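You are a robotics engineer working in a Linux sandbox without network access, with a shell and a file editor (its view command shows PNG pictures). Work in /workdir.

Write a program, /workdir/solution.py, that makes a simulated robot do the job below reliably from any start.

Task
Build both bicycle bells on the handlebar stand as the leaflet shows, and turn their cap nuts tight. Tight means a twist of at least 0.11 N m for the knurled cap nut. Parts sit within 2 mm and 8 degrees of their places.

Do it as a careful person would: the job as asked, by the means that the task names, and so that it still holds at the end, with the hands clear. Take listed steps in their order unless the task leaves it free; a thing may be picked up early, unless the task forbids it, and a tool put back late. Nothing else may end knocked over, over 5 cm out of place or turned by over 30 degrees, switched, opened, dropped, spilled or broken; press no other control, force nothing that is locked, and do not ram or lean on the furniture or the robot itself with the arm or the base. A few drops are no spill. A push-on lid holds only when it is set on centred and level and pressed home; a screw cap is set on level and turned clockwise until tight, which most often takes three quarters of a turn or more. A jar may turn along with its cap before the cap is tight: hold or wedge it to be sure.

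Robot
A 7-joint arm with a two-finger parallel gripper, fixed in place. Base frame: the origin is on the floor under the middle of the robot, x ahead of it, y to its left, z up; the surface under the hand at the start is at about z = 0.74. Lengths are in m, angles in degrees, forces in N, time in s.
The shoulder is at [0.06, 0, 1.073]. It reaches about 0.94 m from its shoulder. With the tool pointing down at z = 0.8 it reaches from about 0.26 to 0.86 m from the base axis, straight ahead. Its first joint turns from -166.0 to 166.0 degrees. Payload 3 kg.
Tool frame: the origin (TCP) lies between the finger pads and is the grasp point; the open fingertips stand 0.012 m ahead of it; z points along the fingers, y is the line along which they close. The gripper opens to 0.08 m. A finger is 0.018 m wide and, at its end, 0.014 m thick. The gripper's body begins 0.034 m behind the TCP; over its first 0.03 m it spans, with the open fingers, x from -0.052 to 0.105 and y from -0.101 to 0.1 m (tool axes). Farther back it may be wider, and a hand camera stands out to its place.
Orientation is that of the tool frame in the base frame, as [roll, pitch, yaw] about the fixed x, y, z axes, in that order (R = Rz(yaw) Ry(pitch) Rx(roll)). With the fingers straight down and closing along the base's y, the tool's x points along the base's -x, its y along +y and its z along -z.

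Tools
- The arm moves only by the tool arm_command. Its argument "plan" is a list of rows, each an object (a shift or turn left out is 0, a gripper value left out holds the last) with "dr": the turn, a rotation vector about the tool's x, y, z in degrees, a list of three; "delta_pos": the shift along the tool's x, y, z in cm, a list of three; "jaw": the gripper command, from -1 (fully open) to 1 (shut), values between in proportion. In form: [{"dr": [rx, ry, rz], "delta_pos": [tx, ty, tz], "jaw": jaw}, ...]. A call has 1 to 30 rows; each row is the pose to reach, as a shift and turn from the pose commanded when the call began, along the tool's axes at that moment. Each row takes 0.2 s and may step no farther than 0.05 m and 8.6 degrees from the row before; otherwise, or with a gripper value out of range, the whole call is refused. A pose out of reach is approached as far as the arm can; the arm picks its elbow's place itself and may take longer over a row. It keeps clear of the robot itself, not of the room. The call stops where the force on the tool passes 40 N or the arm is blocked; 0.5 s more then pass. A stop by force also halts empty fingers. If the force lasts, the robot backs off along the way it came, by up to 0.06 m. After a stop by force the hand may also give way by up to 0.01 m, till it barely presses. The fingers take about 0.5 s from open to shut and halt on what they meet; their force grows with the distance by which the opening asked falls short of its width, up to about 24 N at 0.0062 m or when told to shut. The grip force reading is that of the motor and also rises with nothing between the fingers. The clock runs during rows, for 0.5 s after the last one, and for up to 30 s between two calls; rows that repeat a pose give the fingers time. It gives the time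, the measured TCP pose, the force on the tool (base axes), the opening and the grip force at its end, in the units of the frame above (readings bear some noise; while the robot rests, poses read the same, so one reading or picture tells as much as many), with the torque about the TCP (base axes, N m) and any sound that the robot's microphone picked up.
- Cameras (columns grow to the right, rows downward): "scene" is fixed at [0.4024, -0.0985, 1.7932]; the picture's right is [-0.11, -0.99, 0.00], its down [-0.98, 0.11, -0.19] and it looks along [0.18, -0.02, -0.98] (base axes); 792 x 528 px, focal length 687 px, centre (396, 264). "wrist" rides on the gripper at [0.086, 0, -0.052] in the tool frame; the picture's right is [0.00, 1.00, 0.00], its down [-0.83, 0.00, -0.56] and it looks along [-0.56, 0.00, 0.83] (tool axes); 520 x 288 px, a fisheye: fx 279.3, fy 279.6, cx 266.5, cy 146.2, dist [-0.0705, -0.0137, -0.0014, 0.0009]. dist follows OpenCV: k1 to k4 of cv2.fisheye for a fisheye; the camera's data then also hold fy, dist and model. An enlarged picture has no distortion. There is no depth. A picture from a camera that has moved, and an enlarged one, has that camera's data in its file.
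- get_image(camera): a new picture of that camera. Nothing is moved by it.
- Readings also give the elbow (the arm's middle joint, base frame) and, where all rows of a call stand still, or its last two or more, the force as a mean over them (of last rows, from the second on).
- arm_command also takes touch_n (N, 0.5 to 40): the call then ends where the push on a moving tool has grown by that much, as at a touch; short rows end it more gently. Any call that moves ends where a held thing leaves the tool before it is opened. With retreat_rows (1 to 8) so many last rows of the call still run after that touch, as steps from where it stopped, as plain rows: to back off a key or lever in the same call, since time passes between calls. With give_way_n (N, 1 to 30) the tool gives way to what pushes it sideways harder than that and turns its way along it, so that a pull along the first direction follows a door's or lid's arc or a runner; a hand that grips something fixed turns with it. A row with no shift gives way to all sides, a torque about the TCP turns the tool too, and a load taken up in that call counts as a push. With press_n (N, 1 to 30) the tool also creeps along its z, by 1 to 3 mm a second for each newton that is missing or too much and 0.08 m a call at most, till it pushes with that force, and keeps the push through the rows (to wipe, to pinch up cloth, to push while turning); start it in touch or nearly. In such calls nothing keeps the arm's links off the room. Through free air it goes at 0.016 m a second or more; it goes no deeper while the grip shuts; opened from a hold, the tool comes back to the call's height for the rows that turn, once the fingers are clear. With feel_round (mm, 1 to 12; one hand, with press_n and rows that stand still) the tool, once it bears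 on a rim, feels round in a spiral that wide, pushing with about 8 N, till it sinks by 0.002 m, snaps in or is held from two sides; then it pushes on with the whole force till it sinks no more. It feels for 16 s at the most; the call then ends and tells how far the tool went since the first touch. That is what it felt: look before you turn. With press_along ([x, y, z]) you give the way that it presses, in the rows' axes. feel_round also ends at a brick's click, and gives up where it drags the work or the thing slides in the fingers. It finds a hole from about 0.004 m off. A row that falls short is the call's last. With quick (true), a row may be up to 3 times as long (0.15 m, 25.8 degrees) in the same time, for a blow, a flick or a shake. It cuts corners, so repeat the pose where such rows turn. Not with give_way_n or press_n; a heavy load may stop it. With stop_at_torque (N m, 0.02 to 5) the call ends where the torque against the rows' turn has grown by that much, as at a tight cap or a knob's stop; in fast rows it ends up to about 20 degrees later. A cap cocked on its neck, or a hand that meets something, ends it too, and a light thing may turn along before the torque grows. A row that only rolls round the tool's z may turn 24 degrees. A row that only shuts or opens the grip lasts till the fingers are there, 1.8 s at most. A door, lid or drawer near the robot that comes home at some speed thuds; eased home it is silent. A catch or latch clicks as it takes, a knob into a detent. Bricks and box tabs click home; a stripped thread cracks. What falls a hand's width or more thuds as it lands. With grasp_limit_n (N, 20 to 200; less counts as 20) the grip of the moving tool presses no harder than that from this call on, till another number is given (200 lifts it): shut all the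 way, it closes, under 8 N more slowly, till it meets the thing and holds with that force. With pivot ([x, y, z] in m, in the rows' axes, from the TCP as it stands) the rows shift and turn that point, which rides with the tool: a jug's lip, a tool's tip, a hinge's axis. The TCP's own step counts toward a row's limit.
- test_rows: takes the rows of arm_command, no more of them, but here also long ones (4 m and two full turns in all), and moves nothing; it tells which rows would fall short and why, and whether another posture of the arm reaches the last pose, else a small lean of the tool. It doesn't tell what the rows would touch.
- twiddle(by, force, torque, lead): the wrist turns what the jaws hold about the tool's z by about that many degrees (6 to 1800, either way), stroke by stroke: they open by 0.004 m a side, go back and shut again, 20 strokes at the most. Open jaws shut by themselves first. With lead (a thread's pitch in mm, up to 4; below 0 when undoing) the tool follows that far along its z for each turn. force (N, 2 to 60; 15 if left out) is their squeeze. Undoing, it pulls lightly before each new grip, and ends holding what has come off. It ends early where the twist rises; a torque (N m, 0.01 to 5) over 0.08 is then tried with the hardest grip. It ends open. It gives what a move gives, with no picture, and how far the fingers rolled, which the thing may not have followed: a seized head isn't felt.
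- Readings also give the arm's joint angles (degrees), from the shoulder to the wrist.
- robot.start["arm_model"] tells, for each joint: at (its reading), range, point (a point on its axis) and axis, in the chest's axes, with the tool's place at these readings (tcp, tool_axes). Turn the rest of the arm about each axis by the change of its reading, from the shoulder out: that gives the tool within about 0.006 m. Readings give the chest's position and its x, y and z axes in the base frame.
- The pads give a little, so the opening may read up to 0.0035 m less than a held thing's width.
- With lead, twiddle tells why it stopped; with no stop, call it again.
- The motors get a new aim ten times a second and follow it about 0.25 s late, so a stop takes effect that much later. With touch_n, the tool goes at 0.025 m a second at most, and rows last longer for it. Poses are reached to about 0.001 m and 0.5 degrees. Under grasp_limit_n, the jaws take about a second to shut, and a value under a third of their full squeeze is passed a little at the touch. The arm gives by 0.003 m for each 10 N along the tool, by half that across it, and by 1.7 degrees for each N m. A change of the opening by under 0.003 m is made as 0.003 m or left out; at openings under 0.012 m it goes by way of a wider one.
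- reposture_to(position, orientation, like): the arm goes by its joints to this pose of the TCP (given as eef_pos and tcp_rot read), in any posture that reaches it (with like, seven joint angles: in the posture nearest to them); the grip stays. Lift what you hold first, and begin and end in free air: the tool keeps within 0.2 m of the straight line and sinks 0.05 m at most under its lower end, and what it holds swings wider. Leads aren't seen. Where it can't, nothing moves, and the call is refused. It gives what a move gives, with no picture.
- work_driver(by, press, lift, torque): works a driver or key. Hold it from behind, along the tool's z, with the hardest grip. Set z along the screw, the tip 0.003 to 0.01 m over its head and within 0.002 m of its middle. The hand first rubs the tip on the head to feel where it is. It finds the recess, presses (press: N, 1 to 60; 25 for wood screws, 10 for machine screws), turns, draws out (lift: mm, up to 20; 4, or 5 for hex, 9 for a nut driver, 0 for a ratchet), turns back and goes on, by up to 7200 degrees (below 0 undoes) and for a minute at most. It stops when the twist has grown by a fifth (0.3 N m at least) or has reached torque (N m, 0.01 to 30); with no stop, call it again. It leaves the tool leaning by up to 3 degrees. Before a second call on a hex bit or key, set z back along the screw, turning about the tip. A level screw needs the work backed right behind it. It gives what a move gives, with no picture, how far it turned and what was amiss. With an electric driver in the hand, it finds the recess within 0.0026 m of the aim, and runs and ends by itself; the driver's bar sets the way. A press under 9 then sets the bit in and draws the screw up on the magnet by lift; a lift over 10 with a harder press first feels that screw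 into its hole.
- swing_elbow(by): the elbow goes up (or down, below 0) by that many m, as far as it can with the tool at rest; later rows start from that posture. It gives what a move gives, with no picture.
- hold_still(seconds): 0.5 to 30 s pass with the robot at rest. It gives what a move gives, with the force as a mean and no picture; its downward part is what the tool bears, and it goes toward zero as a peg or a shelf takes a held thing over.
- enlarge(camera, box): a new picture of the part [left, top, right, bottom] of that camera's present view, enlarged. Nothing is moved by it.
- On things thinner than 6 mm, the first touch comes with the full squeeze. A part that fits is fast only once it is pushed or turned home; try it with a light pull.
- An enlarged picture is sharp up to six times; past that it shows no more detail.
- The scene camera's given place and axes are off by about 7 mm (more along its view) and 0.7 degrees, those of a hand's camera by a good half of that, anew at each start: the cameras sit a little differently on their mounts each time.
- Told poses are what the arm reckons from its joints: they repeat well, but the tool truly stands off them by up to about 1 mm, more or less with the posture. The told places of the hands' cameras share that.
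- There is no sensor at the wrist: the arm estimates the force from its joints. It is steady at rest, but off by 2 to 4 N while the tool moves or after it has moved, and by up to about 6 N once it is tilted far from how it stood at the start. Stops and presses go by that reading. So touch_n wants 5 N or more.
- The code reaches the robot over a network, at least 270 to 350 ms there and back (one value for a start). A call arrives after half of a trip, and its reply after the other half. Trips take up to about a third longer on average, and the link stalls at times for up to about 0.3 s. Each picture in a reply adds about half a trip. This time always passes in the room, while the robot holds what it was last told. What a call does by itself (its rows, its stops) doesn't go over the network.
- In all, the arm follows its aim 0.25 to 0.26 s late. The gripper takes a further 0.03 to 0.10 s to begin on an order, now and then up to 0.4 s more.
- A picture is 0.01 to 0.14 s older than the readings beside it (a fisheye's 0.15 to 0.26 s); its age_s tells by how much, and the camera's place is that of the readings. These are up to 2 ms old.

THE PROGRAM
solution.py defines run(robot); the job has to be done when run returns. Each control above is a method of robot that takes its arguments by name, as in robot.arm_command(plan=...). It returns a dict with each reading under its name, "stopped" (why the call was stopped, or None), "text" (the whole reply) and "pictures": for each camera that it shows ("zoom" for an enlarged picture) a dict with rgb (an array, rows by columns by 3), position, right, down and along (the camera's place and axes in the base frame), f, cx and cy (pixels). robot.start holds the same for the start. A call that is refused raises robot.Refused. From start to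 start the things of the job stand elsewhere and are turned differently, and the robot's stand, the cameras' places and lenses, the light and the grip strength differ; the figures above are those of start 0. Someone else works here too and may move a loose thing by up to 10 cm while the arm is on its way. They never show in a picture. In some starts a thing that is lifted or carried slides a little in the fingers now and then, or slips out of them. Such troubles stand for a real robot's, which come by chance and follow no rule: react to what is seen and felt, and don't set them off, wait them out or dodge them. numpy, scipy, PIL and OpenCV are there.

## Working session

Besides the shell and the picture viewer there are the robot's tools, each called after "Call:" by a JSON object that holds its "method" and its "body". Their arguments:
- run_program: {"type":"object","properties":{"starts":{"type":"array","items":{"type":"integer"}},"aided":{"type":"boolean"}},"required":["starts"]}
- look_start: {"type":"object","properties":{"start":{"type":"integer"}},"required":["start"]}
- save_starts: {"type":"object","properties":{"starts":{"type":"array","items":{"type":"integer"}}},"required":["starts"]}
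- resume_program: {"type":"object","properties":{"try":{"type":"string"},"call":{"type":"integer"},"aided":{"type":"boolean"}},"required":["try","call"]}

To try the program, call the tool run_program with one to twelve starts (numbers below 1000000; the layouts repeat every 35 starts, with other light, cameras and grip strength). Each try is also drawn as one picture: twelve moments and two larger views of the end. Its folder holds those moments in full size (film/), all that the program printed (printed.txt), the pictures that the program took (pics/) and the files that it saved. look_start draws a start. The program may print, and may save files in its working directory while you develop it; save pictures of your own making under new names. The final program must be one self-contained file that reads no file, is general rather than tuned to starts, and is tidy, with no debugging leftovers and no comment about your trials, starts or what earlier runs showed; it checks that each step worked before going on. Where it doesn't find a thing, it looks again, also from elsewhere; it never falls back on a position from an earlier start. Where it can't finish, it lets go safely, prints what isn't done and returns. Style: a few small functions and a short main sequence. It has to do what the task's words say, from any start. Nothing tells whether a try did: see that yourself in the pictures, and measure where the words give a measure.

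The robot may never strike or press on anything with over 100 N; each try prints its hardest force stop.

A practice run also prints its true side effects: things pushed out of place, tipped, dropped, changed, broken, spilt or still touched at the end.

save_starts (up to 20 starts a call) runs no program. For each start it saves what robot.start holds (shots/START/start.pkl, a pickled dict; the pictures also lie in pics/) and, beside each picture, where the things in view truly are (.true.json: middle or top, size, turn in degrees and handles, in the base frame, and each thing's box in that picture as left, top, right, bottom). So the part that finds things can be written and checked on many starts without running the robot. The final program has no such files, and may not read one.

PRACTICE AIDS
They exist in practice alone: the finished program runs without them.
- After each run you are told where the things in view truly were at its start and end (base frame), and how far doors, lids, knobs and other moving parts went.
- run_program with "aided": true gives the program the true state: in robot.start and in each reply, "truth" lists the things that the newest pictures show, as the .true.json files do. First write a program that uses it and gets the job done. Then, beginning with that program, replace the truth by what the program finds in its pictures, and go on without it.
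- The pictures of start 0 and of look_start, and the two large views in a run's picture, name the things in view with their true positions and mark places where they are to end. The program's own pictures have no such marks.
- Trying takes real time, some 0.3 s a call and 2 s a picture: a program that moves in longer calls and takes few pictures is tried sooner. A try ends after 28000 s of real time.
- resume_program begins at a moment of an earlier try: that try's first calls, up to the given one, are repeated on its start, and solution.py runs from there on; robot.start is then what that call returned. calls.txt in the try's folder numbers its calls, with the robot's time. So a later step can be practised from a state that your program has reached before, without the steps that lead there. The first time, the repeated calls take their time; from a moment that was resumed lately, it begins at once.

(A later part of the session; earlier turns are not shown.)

```bash
cd /workdir && wc -l src/* && cat src/i_plan.py
```

```text
   72 src/a_geom.py
   87 src/b_solid.py
  105 src/c_parts.py
   67 src/d_fit.py
  209 src/e_see.py
  112 src/f_arm.py
   74 src/g_eye.py
  126 src/h_room.py
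  188 src/i_plan.py
  160 src/j_work.py
  222 src/k_job.py
   15 src/z_run.py
 1437 total
# ---------------------------------------------------------------- choosing poses for the hand

SLACK = 6 * MM
TIPS = np.array([(-9, 0, 12.4), (9, 0, 12.4)])
BLOCKED = 45
Grasp = collections.namedtuple("Grasp", "cost tool held grip")


def grid(*axes):
    return np.array(list(itertools.product(*axes)), float)


def finger_points(opening):
    """Points on the fingers, including the way that they close; for one opening or for several."""
    tips = grid(np.linspace(-9, 9, 7), np.linspace(-1.5, 14, 6), [12.4])
    shanks = [(x, y + (y > 0) * max(-0.7 * z - 3, 0), z) for x, y, z in grid((-9, 9), (0, 7, 14), (8, 4, 0, -6, -12, -22))]
    shanks += [(0, 14 + max(-0.7 * z - 3, 0), z) for z in (4, -4, -12, -22)]
    points = np.vstack([tips, shanks]) * MM + Y * np.asarray(opening)[..., None, None] / 2
    return np.concatenate([points, points * (1, -1, 1)], axis=-2)


BODY = MM * np.vstack([
    grid((-20, 0, 20), np.linspace(-101, 101, 13), [-34]), grid((-33, 33), np.linspace(-101, 101, 13), (-46, -75, -100)),
    grid([-52.4], np.linspace(-45, 45, 7), (-46, -70, -100)), grid((50, 68), np.linspace(-45, 45, 7), [-48]),
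    grid((84, 100), np.linspace(-45, 45, 7), [-54]), grid([105], np.linspace(-45, 45, 7), (-62, -85, -105))])
UNDERSIDE = np.array([-Z] + [moved(turn(Z, yaw) @ turn(Y, lean), -Z) for yaw in range(0, 360, 30) for lean in (30, 65)])


def spread_over(tools, points):
    return points @ tools[:, :3, :3].transpose(0, 2, 1) + tools[:, None, :3, 3]


def intrusion(gaps, margin):
    """A cost for points that come closer than the margin to what is under them."""
    depths = np.maximum(margin - gaps, 0) / MM
    return 3 * depths.max(axis=1) + 0.05 * (depths > 1).sum(axis=1)


def centred(held):
    """Whether a held part's axis is the tool's, so that turning the wrist turns it on the spot."""
    return angle(held[:3, 2], -Z) < 3.5 and norm(held[:2, 3]) < 1.1 * MM


class Planner:
    """Rates poses of the hand by reach and by room; each millimetre that something is in the way costs 3."""

    def __init__(self, joints, room):
        self.joints, self.room = joints, room

    def crowding(self, tools, opening, margin=0.0):
        return (intrusion(self.room.gaps(spread_over(tools, finger_points(opening)), coarse=margin > 0), 0.7 * MM + margin)
                + intrusion(self.room.gaps(spread_over(tools, BODY), coarse=True), 2 * MM + margin))

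    def wrist_crowding(self, angles):
        tools, axes, points = self.joints.chain(angles)
        balls = np.stack([tools[:, :3, 3] - 0.14 * tools[:, :3, 2], tools[:, :3, 3] - 0.22 * tools[:, :3, 2],
                          points[:, 5] + 0.05 * axes[:, 5], points[:, 5] - 0.05 * axes[:, 5], points[:, 5] - 0.1 * axes[:, 4]], axis=1)
        return intrusion(self.room.gaps((balls[:, :, None] + 0.06 * UNDERSIDE).reshape(len(angles), -1, 3), coarse=True), 3 * MM)

    def strain(self, tools):
        angles, strain = self.joints.solve(tools)
        return strain + 2 * self.wrist_crowding(angles)

    def way_is_free(self, start, end, opening, load):
        """Whether a move by the joints keeps the hand and the points that it carries off everything."""
        angles = start + np.linspace(0, 1, int(abs(end - start).max() / 2) + 3)[:, None] * (end - start)
        tools = self.joints.chain(angles)[0]
        gaps = self.room.gaps(spread_over(tools, np.vstack([finger_points(opening), BODY, load])), coarse=True)
        return gaps.min() > 8 * MM + min(abs(end - start).max(), 60) * 0.3 * MM and not self.wrist_crowding(angles).any()

    def viewpoints(self, point, size, mount, near, distance=0.137):
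        """Two tool poses from which the camera sees a thing at the point from clearly different sides."""
        azimuth = bearing(point - self.joints.shoulder)
        choices = grid((0, 0.04), (0, 15, 30), range(-180, 180, 15))
        tools = np.array([self.joints.facing(azimuth, 0, 0, lean) @ turn(Z, yaw) for _, lean, yaw in choices])
        rays = tools[:, :3, :3] @ mount[:3, 2]
        tools[:, :3, 3] = point - rays * (distance + choices[:, :1]) - tools[:, :3, :3] @ mount[:3, 3]
        sight = point - rays[:, None] * np.arange(0.03, 0.13, 0.003)[:, None]
        hiding = np.mean([self.room.gaps(sight + 0.4 * size * side).min(axis=1) < 2 * MM for side in grid((-1, 0, 1), (-1, 0, 1), [0])], axis=0)
        cost = (self.strain(tools) + self.crowding(tools, FULLY_OPEN, 0.015) + 8 * hiding
                + choices[:, 0] * 15 + choices[:, 1] / 25 + abs(choices[:, 2]) / 300 + 4 * (rays[:, 2] > -0.55))
        cost += np.array([angle(tool[:3, 0], near[:3, 0]) for tool in tools]) / 300
        apart = np.degrees(np.arccos(np.clip(rays @ rays.T, -1, 1)))
        pairs = cost[:, None] * 1.01 + cost + np.maximum(45 - apart, 0) / 8
        chosen = np.unravel_index(pairs.argmin(), pairs.shape)
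        return tools[[index for index in chosen if cost[index] < 30]]

    def grasps(self, kind, lying):
        """For each direction from which the part can be taken, the best grasp."""
        found, offsets = [], grid((0, -2, 2, -4, 4, -5.5, 5.5, -7, 7), [0], (2, 4, 6, 7, 8, 9, 10, 11)) * MM
        level = 0 if kind.turns else bearing(lying[2, :2])
        for grip in kind.grips:
            patch = grid(np.linspace(-1, 1, 3) * grip.half_x, [0], np.linspace(-1, 1, 7) * grip.half_z) * MM
            for yaw, pitch in grid(grip.yaws, range(-180, 180, 4)):
                tool = lying @ shift(*np.array(grip.centre) * MM) @ turn(Z, level + yaw) @ DOWN @ turn(Y, pitch)
                if abs(tool[2, 1]) > 0.45 or not -45 < np.degrees(np.arctan2(tool[2, 0], -tool[2, 2])) < 62:
                    continue
                on_pad = (moved(turn(Y, -pitch), patch) + offsets[:, None]) / MM
                inside = np.clip(np.minimum(9 - abs(on_pad[..., 0]), 8 - abs(on_pad[..., 2] - 4)) / 1.5, 0, 1)
                cost = 8 * (1 - inside.mean(axis=1)) ** 2 + ((offsets / (12 * MM, 1, 16 * MM)) ** 2).sum(axis=1) + 3 * tool[2, 1] ** 2
                if grip.floor is not None and abs(pitch) <= 36:
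                    tips = grip.centre[2] + (moved(DOWN @ turn(Y, pitch), TIPS - offsets[:, None] / MM))[..., 2]
                    cost += 2 * np.maximum(grip.floor - tips.min(axis=1), 0)
                if kind is NUT and pitch == 0:
                    cost += 20 * (offsets[:, 0] != 0)
                cost += np.maximum(self.room.foot[2] + 0.5 * MM - moved(tool, TIPS * MM - offsets[:, None])[..., 2].min(axis=1), 0) * 3 / MM
                best = np.argsort(cost)[:24]
                tools = np.array([tool @ shift(*-offset) for offset in offsets[best]])
                cost = cost[best] + self.crowding(tools, grip.width * MM + SLACK)
                found.append(Grasp(cost.min(), tools[cost.argmin()], inv(tools[cost.argmin()]) @ lying, grip))
        return self.feasible(found)

    def grabs(self, kind, lying):
        """Rough grasps for a part in a tight place: the pads close on whatever of it comes between them."""
        points, found = moved(lying, kind.surface), []
        for yaw, lean, roll in grid(range(0, 360, 15), range(-36, 61, 12), (0, -12, 12)):
            axes = turn(Z, yaw) @ DOWN @ turn(Y, lean) @ turn(X, roll)
            x, y, z = (points @ axes[:3, :3]).T
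            for middle, depth in grid(np.linspace(x.min() + 3 * MM, x.max() - 3 * MM, int(np.ptp(x) / (7 * MM)) + 2), MM * np.array([4, 7, 11])):
                tip = z[abs(x - middle) < 9 * MM].min() + depth
                inside = np.flatnonzero((abs(x - middle) < 9 * MM) & (z < tip))
                ends = inside[[y[inside].argmin(), y[inside].argmax()]]
                centre = y[ends].mean()
                width = 2 * abs(y[(abs(x - middle) < 16 * MM) & (z < tip + 4 * MM)] - centre).max()
                if np.ptp(y[ends]) > 5 * MM and width + SLACK < FULLY_OPEN:
                    slippery = (abs(x[ends] - middle) > 8 * MM).sum() + 2 * (z[ends] > tip - MM).sum()
                    tool = axes @ shift(middle, centre, tip - 10.8 * MM)
                    cost = slippery + 12 * MM / depth + abs(roll) / 10 + (abs(np.ptp(x[ends])) + width - np.ptp(y[ends])) / (8 * MM)
                    found.append(Grasp(cost, tool, inv(tool) @ lying, Grip(None, width / MM, 0, 0, (), None)))
        crowding = self.crowding(np.array([grasp.tool for grasp in found]), np.array([grasp.grip.width * MM + SLACK for grasp in found]))
        return self.feasible([grasp._replace(cost=grasp.cost + extra) for grasp, extra in zip(found, crowding)])

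    def feasible(self, grasps):
        """Those of the grasps that are within reach and not blocked, with the posture's cost added."""
        grasps = [grasp for grasp in grasps if grasp.cost < BLOCKED]
        strain = self.strain(np.array([grasp.tool for grasp in grasps])) if grasps else []
        return [grasp._replace(cost=grasp.cost + extra) for grasp, extra in zip(grasps, strain) if grasp.cost + extra < BLOCKED]

    def seating(self, kind, held, width, seat):
        """The cost of putting a held part on its seat, and the best turn for it there."""
        seats = np.array([seat @ turn(Z, yaw) for yaw in np.arange(0, 360, 360 / (kind.turns or 24))])
        tools, pitch = seats @ inv(held), angle(held[:3, 2], -Z)
        cost = self.crowding(tools, width + SLACK) + self.strain(tools) + (pitch / 20) ** 2
        cost += np.array([angle(tool[:3, 0], self.joints.shoulder - seat[:3, 3]) for tool in tools]) / 400
        if kind is LEVER:
            cost += 1.5 * (held[0, 0] < 0)
        if kind is NUT:
            cost += 30 * (not centred(held))
        return cost.min(), seats[cost.argmin()]

    def release(self, kind, held, width):
        """The cost of letting a held part go as upright as can be, and the tool's pose for it over the origin."""
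        leans = np.arange(-48, 66, 1.5)
        downs = np.c_[-np.sin(np.radians(leans)), 0 * leans, np.cos(np.radians(leans))]
        part = (moved(held, kind.corners) @ downs.T).max(axis=0) + 0.5 * MM
        heights = np.max([part, (finger_points(width) @ downs.T).max(axis=0) + MM, (BODY @ downs.T).max(axis=0) + 2.5 * MM], axis=0)
        tilts = np.degrees(np.arccos(np.clip(-downs @ held[:3, 2], -1, 1)))
        cost = np.interp(tilts, (0, 25, 50, 94, 108, 180), (0, 2.5, 8, 10, 18, 21)) + ((heights - part) / MM) ** 2 / 25 + abs(leans) / 100
        tool = DOWN @ turn(Y, leans[cost.argmin()])
        return cost.min(), shift(*-moved(tool @ held, kind.middle)[:2], heights[cost.argmin()]) @ tool

    def choose_grasp(self, kind, lying, seat, failed):
        """The best grasp, and whether it leads straight to the seat. Grasps like those that failed cost more."""
        def ranked(grasps):
            costs = [grasp.cost + sum(6 for tool in failed if norm((tool - grasp.tool)[:3, 2]) < 0.3 and abs(tool[:3, 1] @ grasp.tool[:3, 1]) > 0.9)
                     for grasp in grasps]
            return sorted(zip(costs, grasps), key=lambda item: item[0] + min(angle(item[1].held[:3, 2], -Z) / 20, 3) ** 2)

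        def to_table(grasps, extra):
            return [(cost + extra + self.release(kind, grasp.held, grasp.grip.width * MM)[0], grasp, False) for cost, grasp in grasps[:300]]

        grasps = ranked(self.grasps(kind, lying))
        options = to_table(grasps, 7) + [(cost + self.seating(kind, grasp.held, grasp.grip.width * MM, seat)[0], grasp, True)
                                         for cost, grasp in [item for item in grasps if item[1].grip.floor is not None][:40]]
        if min((option[0] for option in options), default=np.inf) > 14:
            options += to_table(ranked(self.grabs(kind, lying)), 10)
        return min(options, key=lambda option: option[0], default=(0, None, False))

    def free_spot(self, kind, held, width, near):
        """A tool pose for letting a held part go on a clear patch of the table."""
        clear = depth_inside(self.room.table & (self.room.fine < 5 * MM))[::20, ::20]
        rows, columns = np.nonzero(clear > 0.025)
        spots = self.room.point(20 * rows, 20 * columns)
        cost = (np.maximum(0.075 - clear[rows, columns], 0) * 80 + norm(spots - near, axis=1) * 2
                + abs(norm((spots - self.joints.shoulder)[:, :2], axis=1) - 0.58) * 12)
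        best, release = np.argsort(cost)[:25], self.release(kind, held, width)[1]
        tools = np.array([shift(*spot) @ turn(Z, yaw) @ release for spot in spots[best] for yaw in range(0, 360, 30)])
        return tools[(np.repeat(cost[best], 12) + self.crowding(tools, width + 2 * SLACK) + 2 * self.strain(tools)).argmin()]
```

```bash
cd /workdir && cat src/j_work.py src/k_job.py src/z_run.py
```

```text
# ---------------------------------------------------------------- getting about and finding things

NOTHING = np.zeros((0, 3))
TOUCH = 6


class Scout:
    """Moves the hand about over the table and finds the stand and the parts."""

    def __init__(self, robot):
        self.arm = Arm(robot)
        self.eye, self.joints, self.load = Eye(self.arm), self.arm.joints, NOTHING
        self.bells = [Kind("bell", solids, {}, []) for solids in BELL_BASES]
        self.stand = self.room = self.planner = self.overviews = None

    def fixed(self):
        """The stand with all that is fitted to it, and its pose."""
        return STAND + self.bells[0].solids + self.bells[1].solids, self.stand

    def go(self, target):
        """Goes to a pose in free air by the lowest way that is clear."""
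        for floor in self.room.frame[2, 3] + np.array([0, 0.06, 0.09, 0.12, 0.15, 0.18, 0.22, 0.26, 0.32]):
            ends = [self.lifted(tool, floor) for tool in (self.arm.tool, target)]
            angles, strain = self.joints.solve(ends)
            start = self.arm.angles if ends[0] is self.arm.tool or strain[0] == np.inf else angles[0]
            if strain[1] < np.inf and self.planner.way_is_free(start, angles[1], max(self.arm.opening, 0.02), self.load):
                return ((ends[0] is self.arm.tool or self.arm.move(ends[0], 0.1)) and self.arm.travel(ends[1])
                        and (ends[1] is target or self.arm.move(target, 0.025, touch_n=2 * TOUCH)))
        print("  NO WAY to", target[:3, 3])  #D
        return False

    def lifted(self, tool, floor):
        """The pose brought up to the floor; high and far out it is also drawn in, to stay in reach."""
        if tool[2, 3] >= floor:
            return tool
        outward = (tool[:3, 3] - self.joints.shoulder) * (1, 1, 0)
        pull = np.clip(floor - self.room.frame[2, 3] - 0.15, 0, max(norm(outward) - 0.6, 0))
        return shift(*-pull * outward / norm(outward)) @ raised(tool, floor - tool[2, 3])

    def overview(self, azimuth, radius=0.62, lean=-24):
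        target = self.joints.facing(azimuth, radius, 1.09, lean)
        self.go(target) if self.planner else self.arm.travel(target)
        return self.eye.take()

    def spot_stand(self, offsets):
        """The stand's rough pose; the search begins where the scene camera points."""
        scene, level = camera_pose(self.arm.robot.start["pictures"]["scene"]), 0.74
        azimuth = bearing(scene[:3, 3] + scene[:3, 2] * (level - scene[2, 3]) / scene[2, 2] - self.joints.shoulder)
        results = []
        for offset in offsets:
            shot = self.overview(azimuth + offset)
            guess = self.joints.facing(azimuth + offset, 0.63, level + WHOLE_STAND.middle[2])[:3, 3]
            for _, where in paint_search(WHOLE_STAND, [shot], guess, [turn(Z, yaw) for yaw in range(0, 180, 5)], 0.2)[:2]:
                eye = shot.camera[:3, 3]
                middle = moved(where, WHOLE_STAND.middle)
                where = shift(*(middle - eye) * (guess - middle)[2] / (middle - eye)[2]) @ where
                for half_turn in (0, 180):
                    start = where @ turn(Z, half_turn)
                    x, _ = fit([(shot, WHOLE_STAND.solids, ())], lambda x: [inv(shot.camera) @ start @ nudge([*x[:3], 0, 0, x[3]])],
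                               [0.01, 0.01, 0.002, 0.1], (12, 8, 6, 4, 3))
                    found = start @ nudge([*x[:3], 0, 0, x[3]])
                    inside = abs(pixels(shot, moved(inv(shot.camera) @ found, WHOLE_STAND.corners)) - 260).max() < 260
                    results.append((paint_agreement(WHOLE_STAND, shot, found) - 0.3 * (not inside), found))
            print("stand", [round(float(r[0]), 2) for r in results])  #D
            if max(result[0] for result in results) > 0.5:
                break
        return max(results, key=lambda result: result[0])[1]

    def calibrate(self, stand):
        """Fits the camera's mount and the stand's pose to pictures of both bell plates and of the fingers."""
        azimuth, shots, finger_shots = bearing(stand[:3, 3] - self.joints.shoulder), [], []
        for bell, yaws in zip(BELLS, ((-75, 0, 75), (100, 25, -50))):
            for yaw, opening in zip(yaws, (0.024, 0.044, 0.064)):
                middle = moved(stand @ bell, 0.02 * Z)
                self.arm.travel(shift(*middle + 0.075 * Z) @ turn(Z, azimuth + yaw) @ DOWN)
                self.arm.set_jaws(opening)
                shots.append(self.eye.take(middle, 0.1))
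                if bell is BELLS[0]:
                    finger_shots.append(self.eye.take(self.arm.tool[:3, 3], opening + 0.035))
        self.eye.average_told_mount()
        mount = self.eye.told_mount
        for shot in shots + finger_shots:
            shot.locate(self.eye)
        hands = [(shot, shot.fingers, ()) for shot in finger_shots]
        x, _ = fit(hands, lambda x: [inv(mount @ shift(*x))] * len(hands), [0.005] * 3, (6, 5, 4, 3, 2, 1.5, 1))
        mount, results = mount @ shift(*x), []
        for where in (stand, stand @ turn(Z, 180)):
            scenes = [(shot, WHOLE_STAND.solids, [(shot.fingers, inv(where) @ shot.tool)]) for shot in shots]
            x, _ = fit(scenes, lambda x: [inv(shot.tool @ mount) @ where @ nudge(x) for shot in shots],
                       [0.01, 0.01, 0.003, 1e-4, 1e-4, 0.03], (8, 6, 4, 3, 2))
            where = where @ nudge(x)
            x, share = fit(scenes + hands, lambda x: [inv(shot.tool @ mount @ nudge(x[:6])) @ where @ nudge(x[6:]) for shot in shots]
                           + [inv(mount @ nudge(x[:6]))] * len(hands), [0.002] * 3 + [0.007] * 3 + [0.003] * 3 + [0.001, 0.001, 0.01], (2, 1.5, 1, 0.7, 0.5))
            results.append((share, mount @ nudge(x[:6]), where @ nudge(x[6:])))
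        print("calibration", [round(float(r[0]), 2) for r in results])  #D
        share, self.eye.mount, self.stand = max(results, key=lambda result: result[0])
        return share

    def set_up(self):
        """Finds the stand and maps the table around it."""
        self.planner = None
        if not any(self.calibrate(self.spot_stand(offsets)) > 0.2 for offsets in ((0, -16, 16, -32, 32), (8, -8, 24, -24))):
            return False
        self.room = Room(shift(*self.joints.shoulder[:2], self.stand[2, 3]) @ turn(Z, bearing(self.stand[:3, 3] - self.joints.shoulder)))
        self.room.build(*self.fixed())
        self.arm.move(raised(self.arm.tool, 0.06))
        self.survey()
        self.planner = Planner(self.joints, self.room)
        return True

    def survey(self, offset=0, radius=0.6):
        self.arm.set_jaws(FULLY_OPEN)
        middle = bearing(self.room.frame[:3, 0])
        sweep = np.arange(-36, 37, 12) * (1 if bearing(self.arm.tool[:3, 3] - self.joints.shoulder) < middle else -1)
        self.overviews = [self.overview(middle + offset + azimuth, radius, lean).without(*self.fixed())
                          for azimuth, lean in zip(sweep, itertools.cycle((-8, -32)))]
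        self.room.survey(self.overviews)

    def sightings(self, kind):
        """Places where the survey may show such a part, the likeliest first."""
        def likeness(spot):
            shot = min(self.overviews, key=lambda shot: angle(spot - shot.camera[:3, 3], shot.camera[:3, 2] - Z))
            return paint_agreement(kind, shot, paint_search(kind, [shot], spot, orientations(kind)[::3], 0.02)[0][1])
        return sorted(self.room.sightings(kind)[:8], key=likeness, reverse=True)[:4]

    def examine(self, kind, guess):
        """Looks closely for a part near the guess. Returns its pose, or None."""
        for _ in range(3):
            shots = [self.eye.take(guess, kind.size + 0.07)
                     for view in self.planner.viewpoints(guess, kind.size, self.eye.mount, self.arm.tool) if self.go(view)]
            if len(shots) < 2:
                return None
            near = [self.fixed()] if self.room.built[self.room.window(guess, 50)].any() else []
            found = find_pose(kind, [shot.beside(*self.fixed()) for shot in shots], guess, self.room, near)
            middle = moved(found.where, kind.middle)
            say(self, "examine", kind.name, guess, "share %.2f agree %.2f tilt %.0f" % (found.share, found.agreement, tilt(found.where)), middle, "R %.1f" % found.rating)  #D
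            if found.agreement < 0.25 or found.share < 0.1 or abs(middle - guess).max() > 0.07:
                return None
            if norm(middle - guess) < (0.025 if found.rating > RECOGNISED else 0.008):
                break
            guess = middle
        if found.rating < RECOGNISED:
            return None
        self.room.carve([shot.without(*self.fixed()) for shot in shots], self.room.window(guess, 75), (kind.solids, found.where))
        self.room.refresh()
        return found.where

    def guesses(self, kind, hints):
        """Where to look for a part: the hints, the survey's sightings, then on the stand and in surveys from elsewhere."""
        yield from hints
        yield from self.sightings(kind)[:2]
        for count, view in enumerate(((0, 0.6), (6, 0.64), (-6, 0.5))):
            self.survey(*view)
            yield from self.sightings(kind)
            if count == 0:
                spots = [(x, y, 0.02) for x in (-0.08, -0.027, 0.027, 0.08) for y in (-0.03, 0.03)] + [bell[:3, 3] + 0.01 * Z for bell in BELLS]
                yield from moved(self.stand, spots)

    def find(self, kind, hints):
        return next((where for where in (self.examine(kind, guess) for guess in self.guesses(kind, hints)) if where is not None), None)
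# ---------------------------------------------------------------- building

# Each part's place over its bell's plate, and the height of the top of the pin that it goes on.
POST = 35.6 * MM
SEATS = {LEVER: (LEVER_SEAT, 9.2 * MM), GEAR: (GEAR_SEAT, 8.7 * MM), STRIKER: (shift(z=5.2 * MM), POST),
         SPACER: (shift(z=13.3 * MM), POST), **{dome: (shift(z=7 * MM), POST) for dome in DOMES}, NUT: (shift(z=32.4 * MM), POST)}
THREAD, PITCH = 4 * MM, 0.8
TIGHT, TIGHTER = 0.14, 0.2


class Hand(Scout):
    """Takes parts and lets them go. While it holds one, held is the part's pose in the tool's axes."""

    kind = held = None
    width = FULLY_OPEN

    def holds(self):
        return self.arm.jaw == 1 and 2 * MM < self.arm.opening < self.width + 2.5 * MM

    def spot(self):
        return moved(self.arm.tool @ self.held, self.kind.middle)

    def let_go(self, slack=SLACK):
        """Opens the fingers and draws them up."""
        self.arm.set_jaws(self.width + slack)
        self.load = NOTHING
        self.arm.move(raised(self.arm.tool, 0.03), 0.05)

    def look_in_hand(self, blockers=()):
        """Measures how the part sits between the pads, and tells whether it is seen there."""
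        before = self.held  #D
        self.held, share = held_pose(self.kind, self.eye.take(self.spot(), self.kind.size + 0.025), self.held, blockers)
        say(self, " in hand share %.2f" % share, (moved(self.held, self.kind.middle) - moved(before, self.kind.middle)) / MM, np.degrees(rotvec(self.held @ inv(before))))  #D
        self.load = moved(self.held, self.kind.corners[::3])
        return share > 0.28

    def pick(self, kind, lying, grasp):
        """Takes a part and lifts it."""
        self.kind, self.width, self.held = kind, grasp.grip.width * MM, grasp.held
        way_up = Z - grasp.tool[:3, 1] * grasp.tool[2, 1]
        self.arm.set_jaws(self.width + SLACK)
        if not self.go(shift(*0.035 * way_up) @ lying @ inv(grasp.held)):
            return False
        shot = self.eye.take(moved(lying, kind.middle), kind.size + 0.02)
        before = lying  #D
        lying, share = refine(kind, [shot], lying, (2, 1.5, 1, 0.7, 0.5), (2, 0.5, 1), [self.fixed()])
        say(self, " pre-grasp share %.2f" % share, (lying - before)[:3, 3] / MM)  #D
        if share < 0.22:
            return False
        tool = lying @ inv(grasp.held)
        self.arm.move(tool, 0.018, touch_n=TOUCH)
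        say(self, " down miss", (self.arm.tool - tool)[:3, 3] / MM, "F", self.arm.reply["wrist_force"])  #D
        if norm((self.arm.tool - tool)[:3, 3]) < 2.5 * MM:
            self.arm.set_jaws(0)
            held = inv(self.arm.tool) @ lying
            self.held = shift(y=(grasp.held - held)[1, 3]) @ held
            say(self, " gripped %.1f" % (self.arm.opening / MM), "F", self.arm.reply["wrist_force"])  #D
        if not (self.holds() and self.arm.move(raised(self.arm.tool, 0.04), 0.025, touch_n=2 * TOUCH) and self.holds()):
            self.let_go()
            return False
        self.room.forget(moved(lying, kind.middle), kind.size / 2 + 5 * MM)
        return True

    def set_down(self):
        """Lets a held part go, as upright as can be, on a free patch of the table. Returns where to look for it."""
        if self.holds():
            self.width = self.arm.opening + MM
            tool = self.planner.free_spot(self.kind, self.held, self.width, self.arm.tool[:3, 3])
            if not self.go(raised(tool, 0.03)):
                tool = raised(self.arm.tool, tool[2, 3] - self.arm.tool[2, 3])
            if self.holds():
                self.arm.move(tool, 0.018, touch_n=TOUCH)
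            say(self, " set down miss", (self.arm.tool - tool)[:3, 3] / MM, "tilt %.0f" % tilt(self.arm.tool @ self.held))  #D
        spot, dropped = self.spot(), not self.holds()
        self.let_go(2 * SLACK)
        if dropped:
            self.survey()
            return sorted(self.sightings(self.kind)[:2], key=lambda sighting: norm(sighting - spot))
        return [spot]


class Builder(Hand):
    """Fits the parts to the bells; side 0 is the left bell."""

    stand_lost = False

    def seat(self, kind, side):
        return self.stand @ BELLS[side] @ SEATS[kind][0]

    def look_at_bell(self, side, blockers=()):
        """Brings the stand's pose up to date by a picture of one bell, and returns the picture."""
        bell, middle = self.bells[side], moved(self.stand @ BELLS[side], 0.012 * Z)
        shot = self.eye.take(middle, 0.09)
        where, share = refine(bell, [shot], self.stand, (2, 1.5, 1, 0.7, 0.5), (2, 0.7, 0.3), blockers)
        if share < 0.4:
            wide = refine(bell, [shot], self.stand, (9, 7, 5, 4, 3, 2, 1.5, 1, 0.7, 0.5), (6, 1, 2), blockers, Z)
            where, share = max((where, share), wide, key=lambda result: result[1])
        say(self, " bell share %.2f" % share, (where @ BELLS[side] - self.stand @ BELLS[side])[:3, 3] / MM)  #D
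        self.stand_lost = share < 0.25
        if not self.stand_lost:
            self.stand = shift(*middle) @ swing(where[:3, 2], Z) @ shift(*-middle) @ where
        return shot

    def aim(self, side, height):
        """Brings the held part so high over its seat. Returns the tool's pose for the seat, or None."""
        for _ in range(3):
            cost, goal = self.planner.seating(self.kind, self.held, self.width, self.seat(self.kind, side))
            say(self, " seating cost %.1f" % cost)  #D
            if not (cost < 14 and self.go(raised(goal, height) @ inv(self.held)) and self.holds() and self.look_in_hand([self.fixed()])):
                return None
            goal = inv(self.stand) @ goal
            self.look_at_bell(side, [(self.kind.solids, self.arm.tool @ self.held)])
            tool = self.stand @ goal @ inv(self.held)
            if self.stand_lost or (self.kind is NUT and not centred(self.held)):
                return None
            if norm(rotvec(inv(tool) @ self.arm.tool)) < 0.06 and norm((tool - self.arm.tool)[:2, 3]) < 2.5 * MM:
                return tool
        return None

    def insert(self, side):
        """Sets the held part on its pin and tells whether it went down to its seat."""
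        seat, pin_top = SEATS[self.kind]
        depth = pin_top - seat[2, 3]
        for _ in range(3):
            tool = self.aim(side, depth + 8 * MM)
            if tool is None or not self.arm.move(raised(tool, depth + 3 * MM), 0.03):
                return False

            def short():
                return self.arm.tool[2, 3] - tool[2, 3] > min(0.4 * depth, 2.5 * MM)
            self.arm.move(raised(tool, -MM), 0.01, touch_n=TOUCH)
            say(self, " insert miss", (self.arm.tool - tool)[:3, 3] / MM, "F", self.arm.reply["wrist_force"], bool(self.arm.reply["stopped"]))  #D
            if self.holds() and short():
                self.arm.rows([np.zeros(6)] * 3, press_n=9, feel_round=3, press_along=list(-self.arm.tool[2, :3]))
                say(self, " felt miss", (self.arm.tool - tool)[:3, 3] / MM, "F", self.arm.reply["wrist_force"])  #D
            if not (self.holds() and short()):
                return self.holds()
            self.arm.move(raised(self.arm.tool, tool[2, 3] + depth + 8 * MM - self.arm.tool[2, 3]), 0.02)
        return False

    def twiddle(self, side, by, torque):
        """Turns the nut with the hand upright over the post; tells whether the twist rose to that torque."""
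        if self.arm.opening > self.width + 3 * MM:
            grip = moved(self.stand @ BELLS[side], 43 * MM * Z)
            self.arm.move(shift(*grip) @ turn(Z, bearing(-self.arm.tool[:3, 0])) @ DOWN, 0.02)
        self.arm.note(self.arm.robot.twiddle(by=by, force=15, torque=torque, lead=PITCH * np.sign(by)))
        self.arm.jaw = 1.0 if self.arm.opening < self.width + 2.5 * MM else 1 - 2 * self.arm.opening / FULLY_OPEN
        say(self, " twiddle", by, torque, self.arm.reply["fingers rolled"], self.arm.reply["stopped"], "z %.1f" % ((inv(self.stand @ BELLS[side]) @ self.arm.tool)[2, 3] / MM))  #D
        return "rose" in (self.arm.reply["stopped"] or "")

    def tighten(self, side):
        """Runs the nut down its thread and turns it tight, then a little more."""
        tight = any(self.twiddle(side, by, TIGHT) for by in (400, 1300, 1300, 600, 600))
        if tight:
            self.twiddle(side, 200, TIGHTER)
        return tight

    def seated(self, kind, side):
        """Whether the part just let go is seen on its seat; if so, it becomes a part of the bell."""
        def seat():
            return raised(self.seat(kind, side), -THREAD * (kind is NUT))
        shot = self.look_at_bell(side, [(kind.solids, seat())])
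        where, share = max((refine(kind, [shot], trial, (3, 2, 1.5, 1, 0.7, 0.5), (0.3, 3, 5), [self.fixed()], Z)
                            for trial in tooth_turns(kind, seat())), key=lambda result: result[1])
        off = inv(seat()) @ where
        say(self, " seated share %.2f" % share, off[:3, 3] / MM, np.degrees(rotvec(off)))  #D
        if share < 0.33 or not in_place(kind, off):
            return False
        self.add(kind, side, seat() @ turn(Z, bearing(off[:3, 0])))
        return True

    def add(self, kind, side, where):
        self.bells[side] = Kind("bell", self.bells[side].solids + placed(kind.solids, inv(self.stand) @ where), {}, [])
        self.room.build(*self.fixed())

    def fit_held(self, side):
        """Puts the held part on the bell and checks it. A nut that isn't both down and tight is taken off again."""
        if not self.insert(side):
            return False
        tight, grip = self.kind is not NUT or self.tighten(side), self.arm.tool
        self.let_go()
        if tight and self.seated(self.kind, side):
            return True
        if self.kind is NUT and self.arm.move(grip, 0.02, touch_n=TOUCH):
            any(self.twiddle(side, -1500, 0.3) or self.holds() for _ in range(2))
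            self.arm.move(raised(self.arm.tool, 0.02), 0.02, touch_n=2 * TOUCH)
        return False

    def mount(self, kind, side):
        """Gets one part onto a bell: turns it over where needed, and finds it anew after whatever goes wrong."""
        hints, failed = [], []
        for _ in range(14):
            lying = self.find(kind, hints)
            if lying is None:
                return False
            if kind is not NUT and in_place(kind, inv(self.seat(kind, side)) @ lying):
                self.add(kind, side, lying)
                return True
            cost, grasp, direct = self.planner.choose_grasp(kind, self.room.settled(kind, lying), self.seat(kind, side), failed)
            if grasp is None:
                hints = []
                continue
            say(self, " grasp cost %.1f own %.1f" % (cost, grasp.cost), direct, "w %.0f lean %.0f pitch %.0f" % (grasp.grip.width, 180 - tilt(grasp.tool), angle(grasp.held[:3, 2], -Z)), "rough" if grasp.grip.centre is None else moved(grasp.held, np.array(grasp.grip.centre) * MM) / MM)  #D
            if not self.pick(kind, lying, grasp):
                hints, failed = [moved(lying, kind.middle)], failed + [grasp.tool]
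            elif self.look_in_hand() and direct and self.fit_held(side):
                return True
            elif self.arm.jaw < 1:
                hints, failed = [moved(self.seat(kind, side), kind.middle)], []
            else:
                hints, failed = self.set_down(), []
            if self.stand_lost:
                self.arm.move(raised(self.arm.tool, 0.1))
                self.stand_lost = not self.set_up()
        return False


def in_place(kind, off):
    """Whether a part with this pose in its seat's axes sits well."""
    period = 360 / kind.turns if kind.turns else 1
    yaw = abs((bearing(off[:3, 0]) + period / 2) % period - period / 2)
    return norm(off[:3, 3]) < 1.7 * MM and tilt(off) < 6 and yaw < 6
def run(robot):
    builder = Builder(robot)
    pairs = [[LEVER] * 2, [GEAR] * 2, [STRIKER] * 2, [SPACER] * 2, DOMES, [NUT] * 2]
    todo = [(kind, side) for pair in pairs for side, kind in enumerate(pair)]
    try:
        if builder.set_up():
            while todo and builder.mount(*todo[0]):
                todo.pop(0)
    except robot.Refused as refusal:
        print("The robot refused a call:", refusal)
        if builder.holds():
            builder.set_down()
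    builder.arm.move(raised(builder.arm.tool, 0.08))
    if todo:
        print("Not done:", ", ".join(f"{kind.name} of the {('left', 'right')[side]} bell" for kind, side in todo))
```

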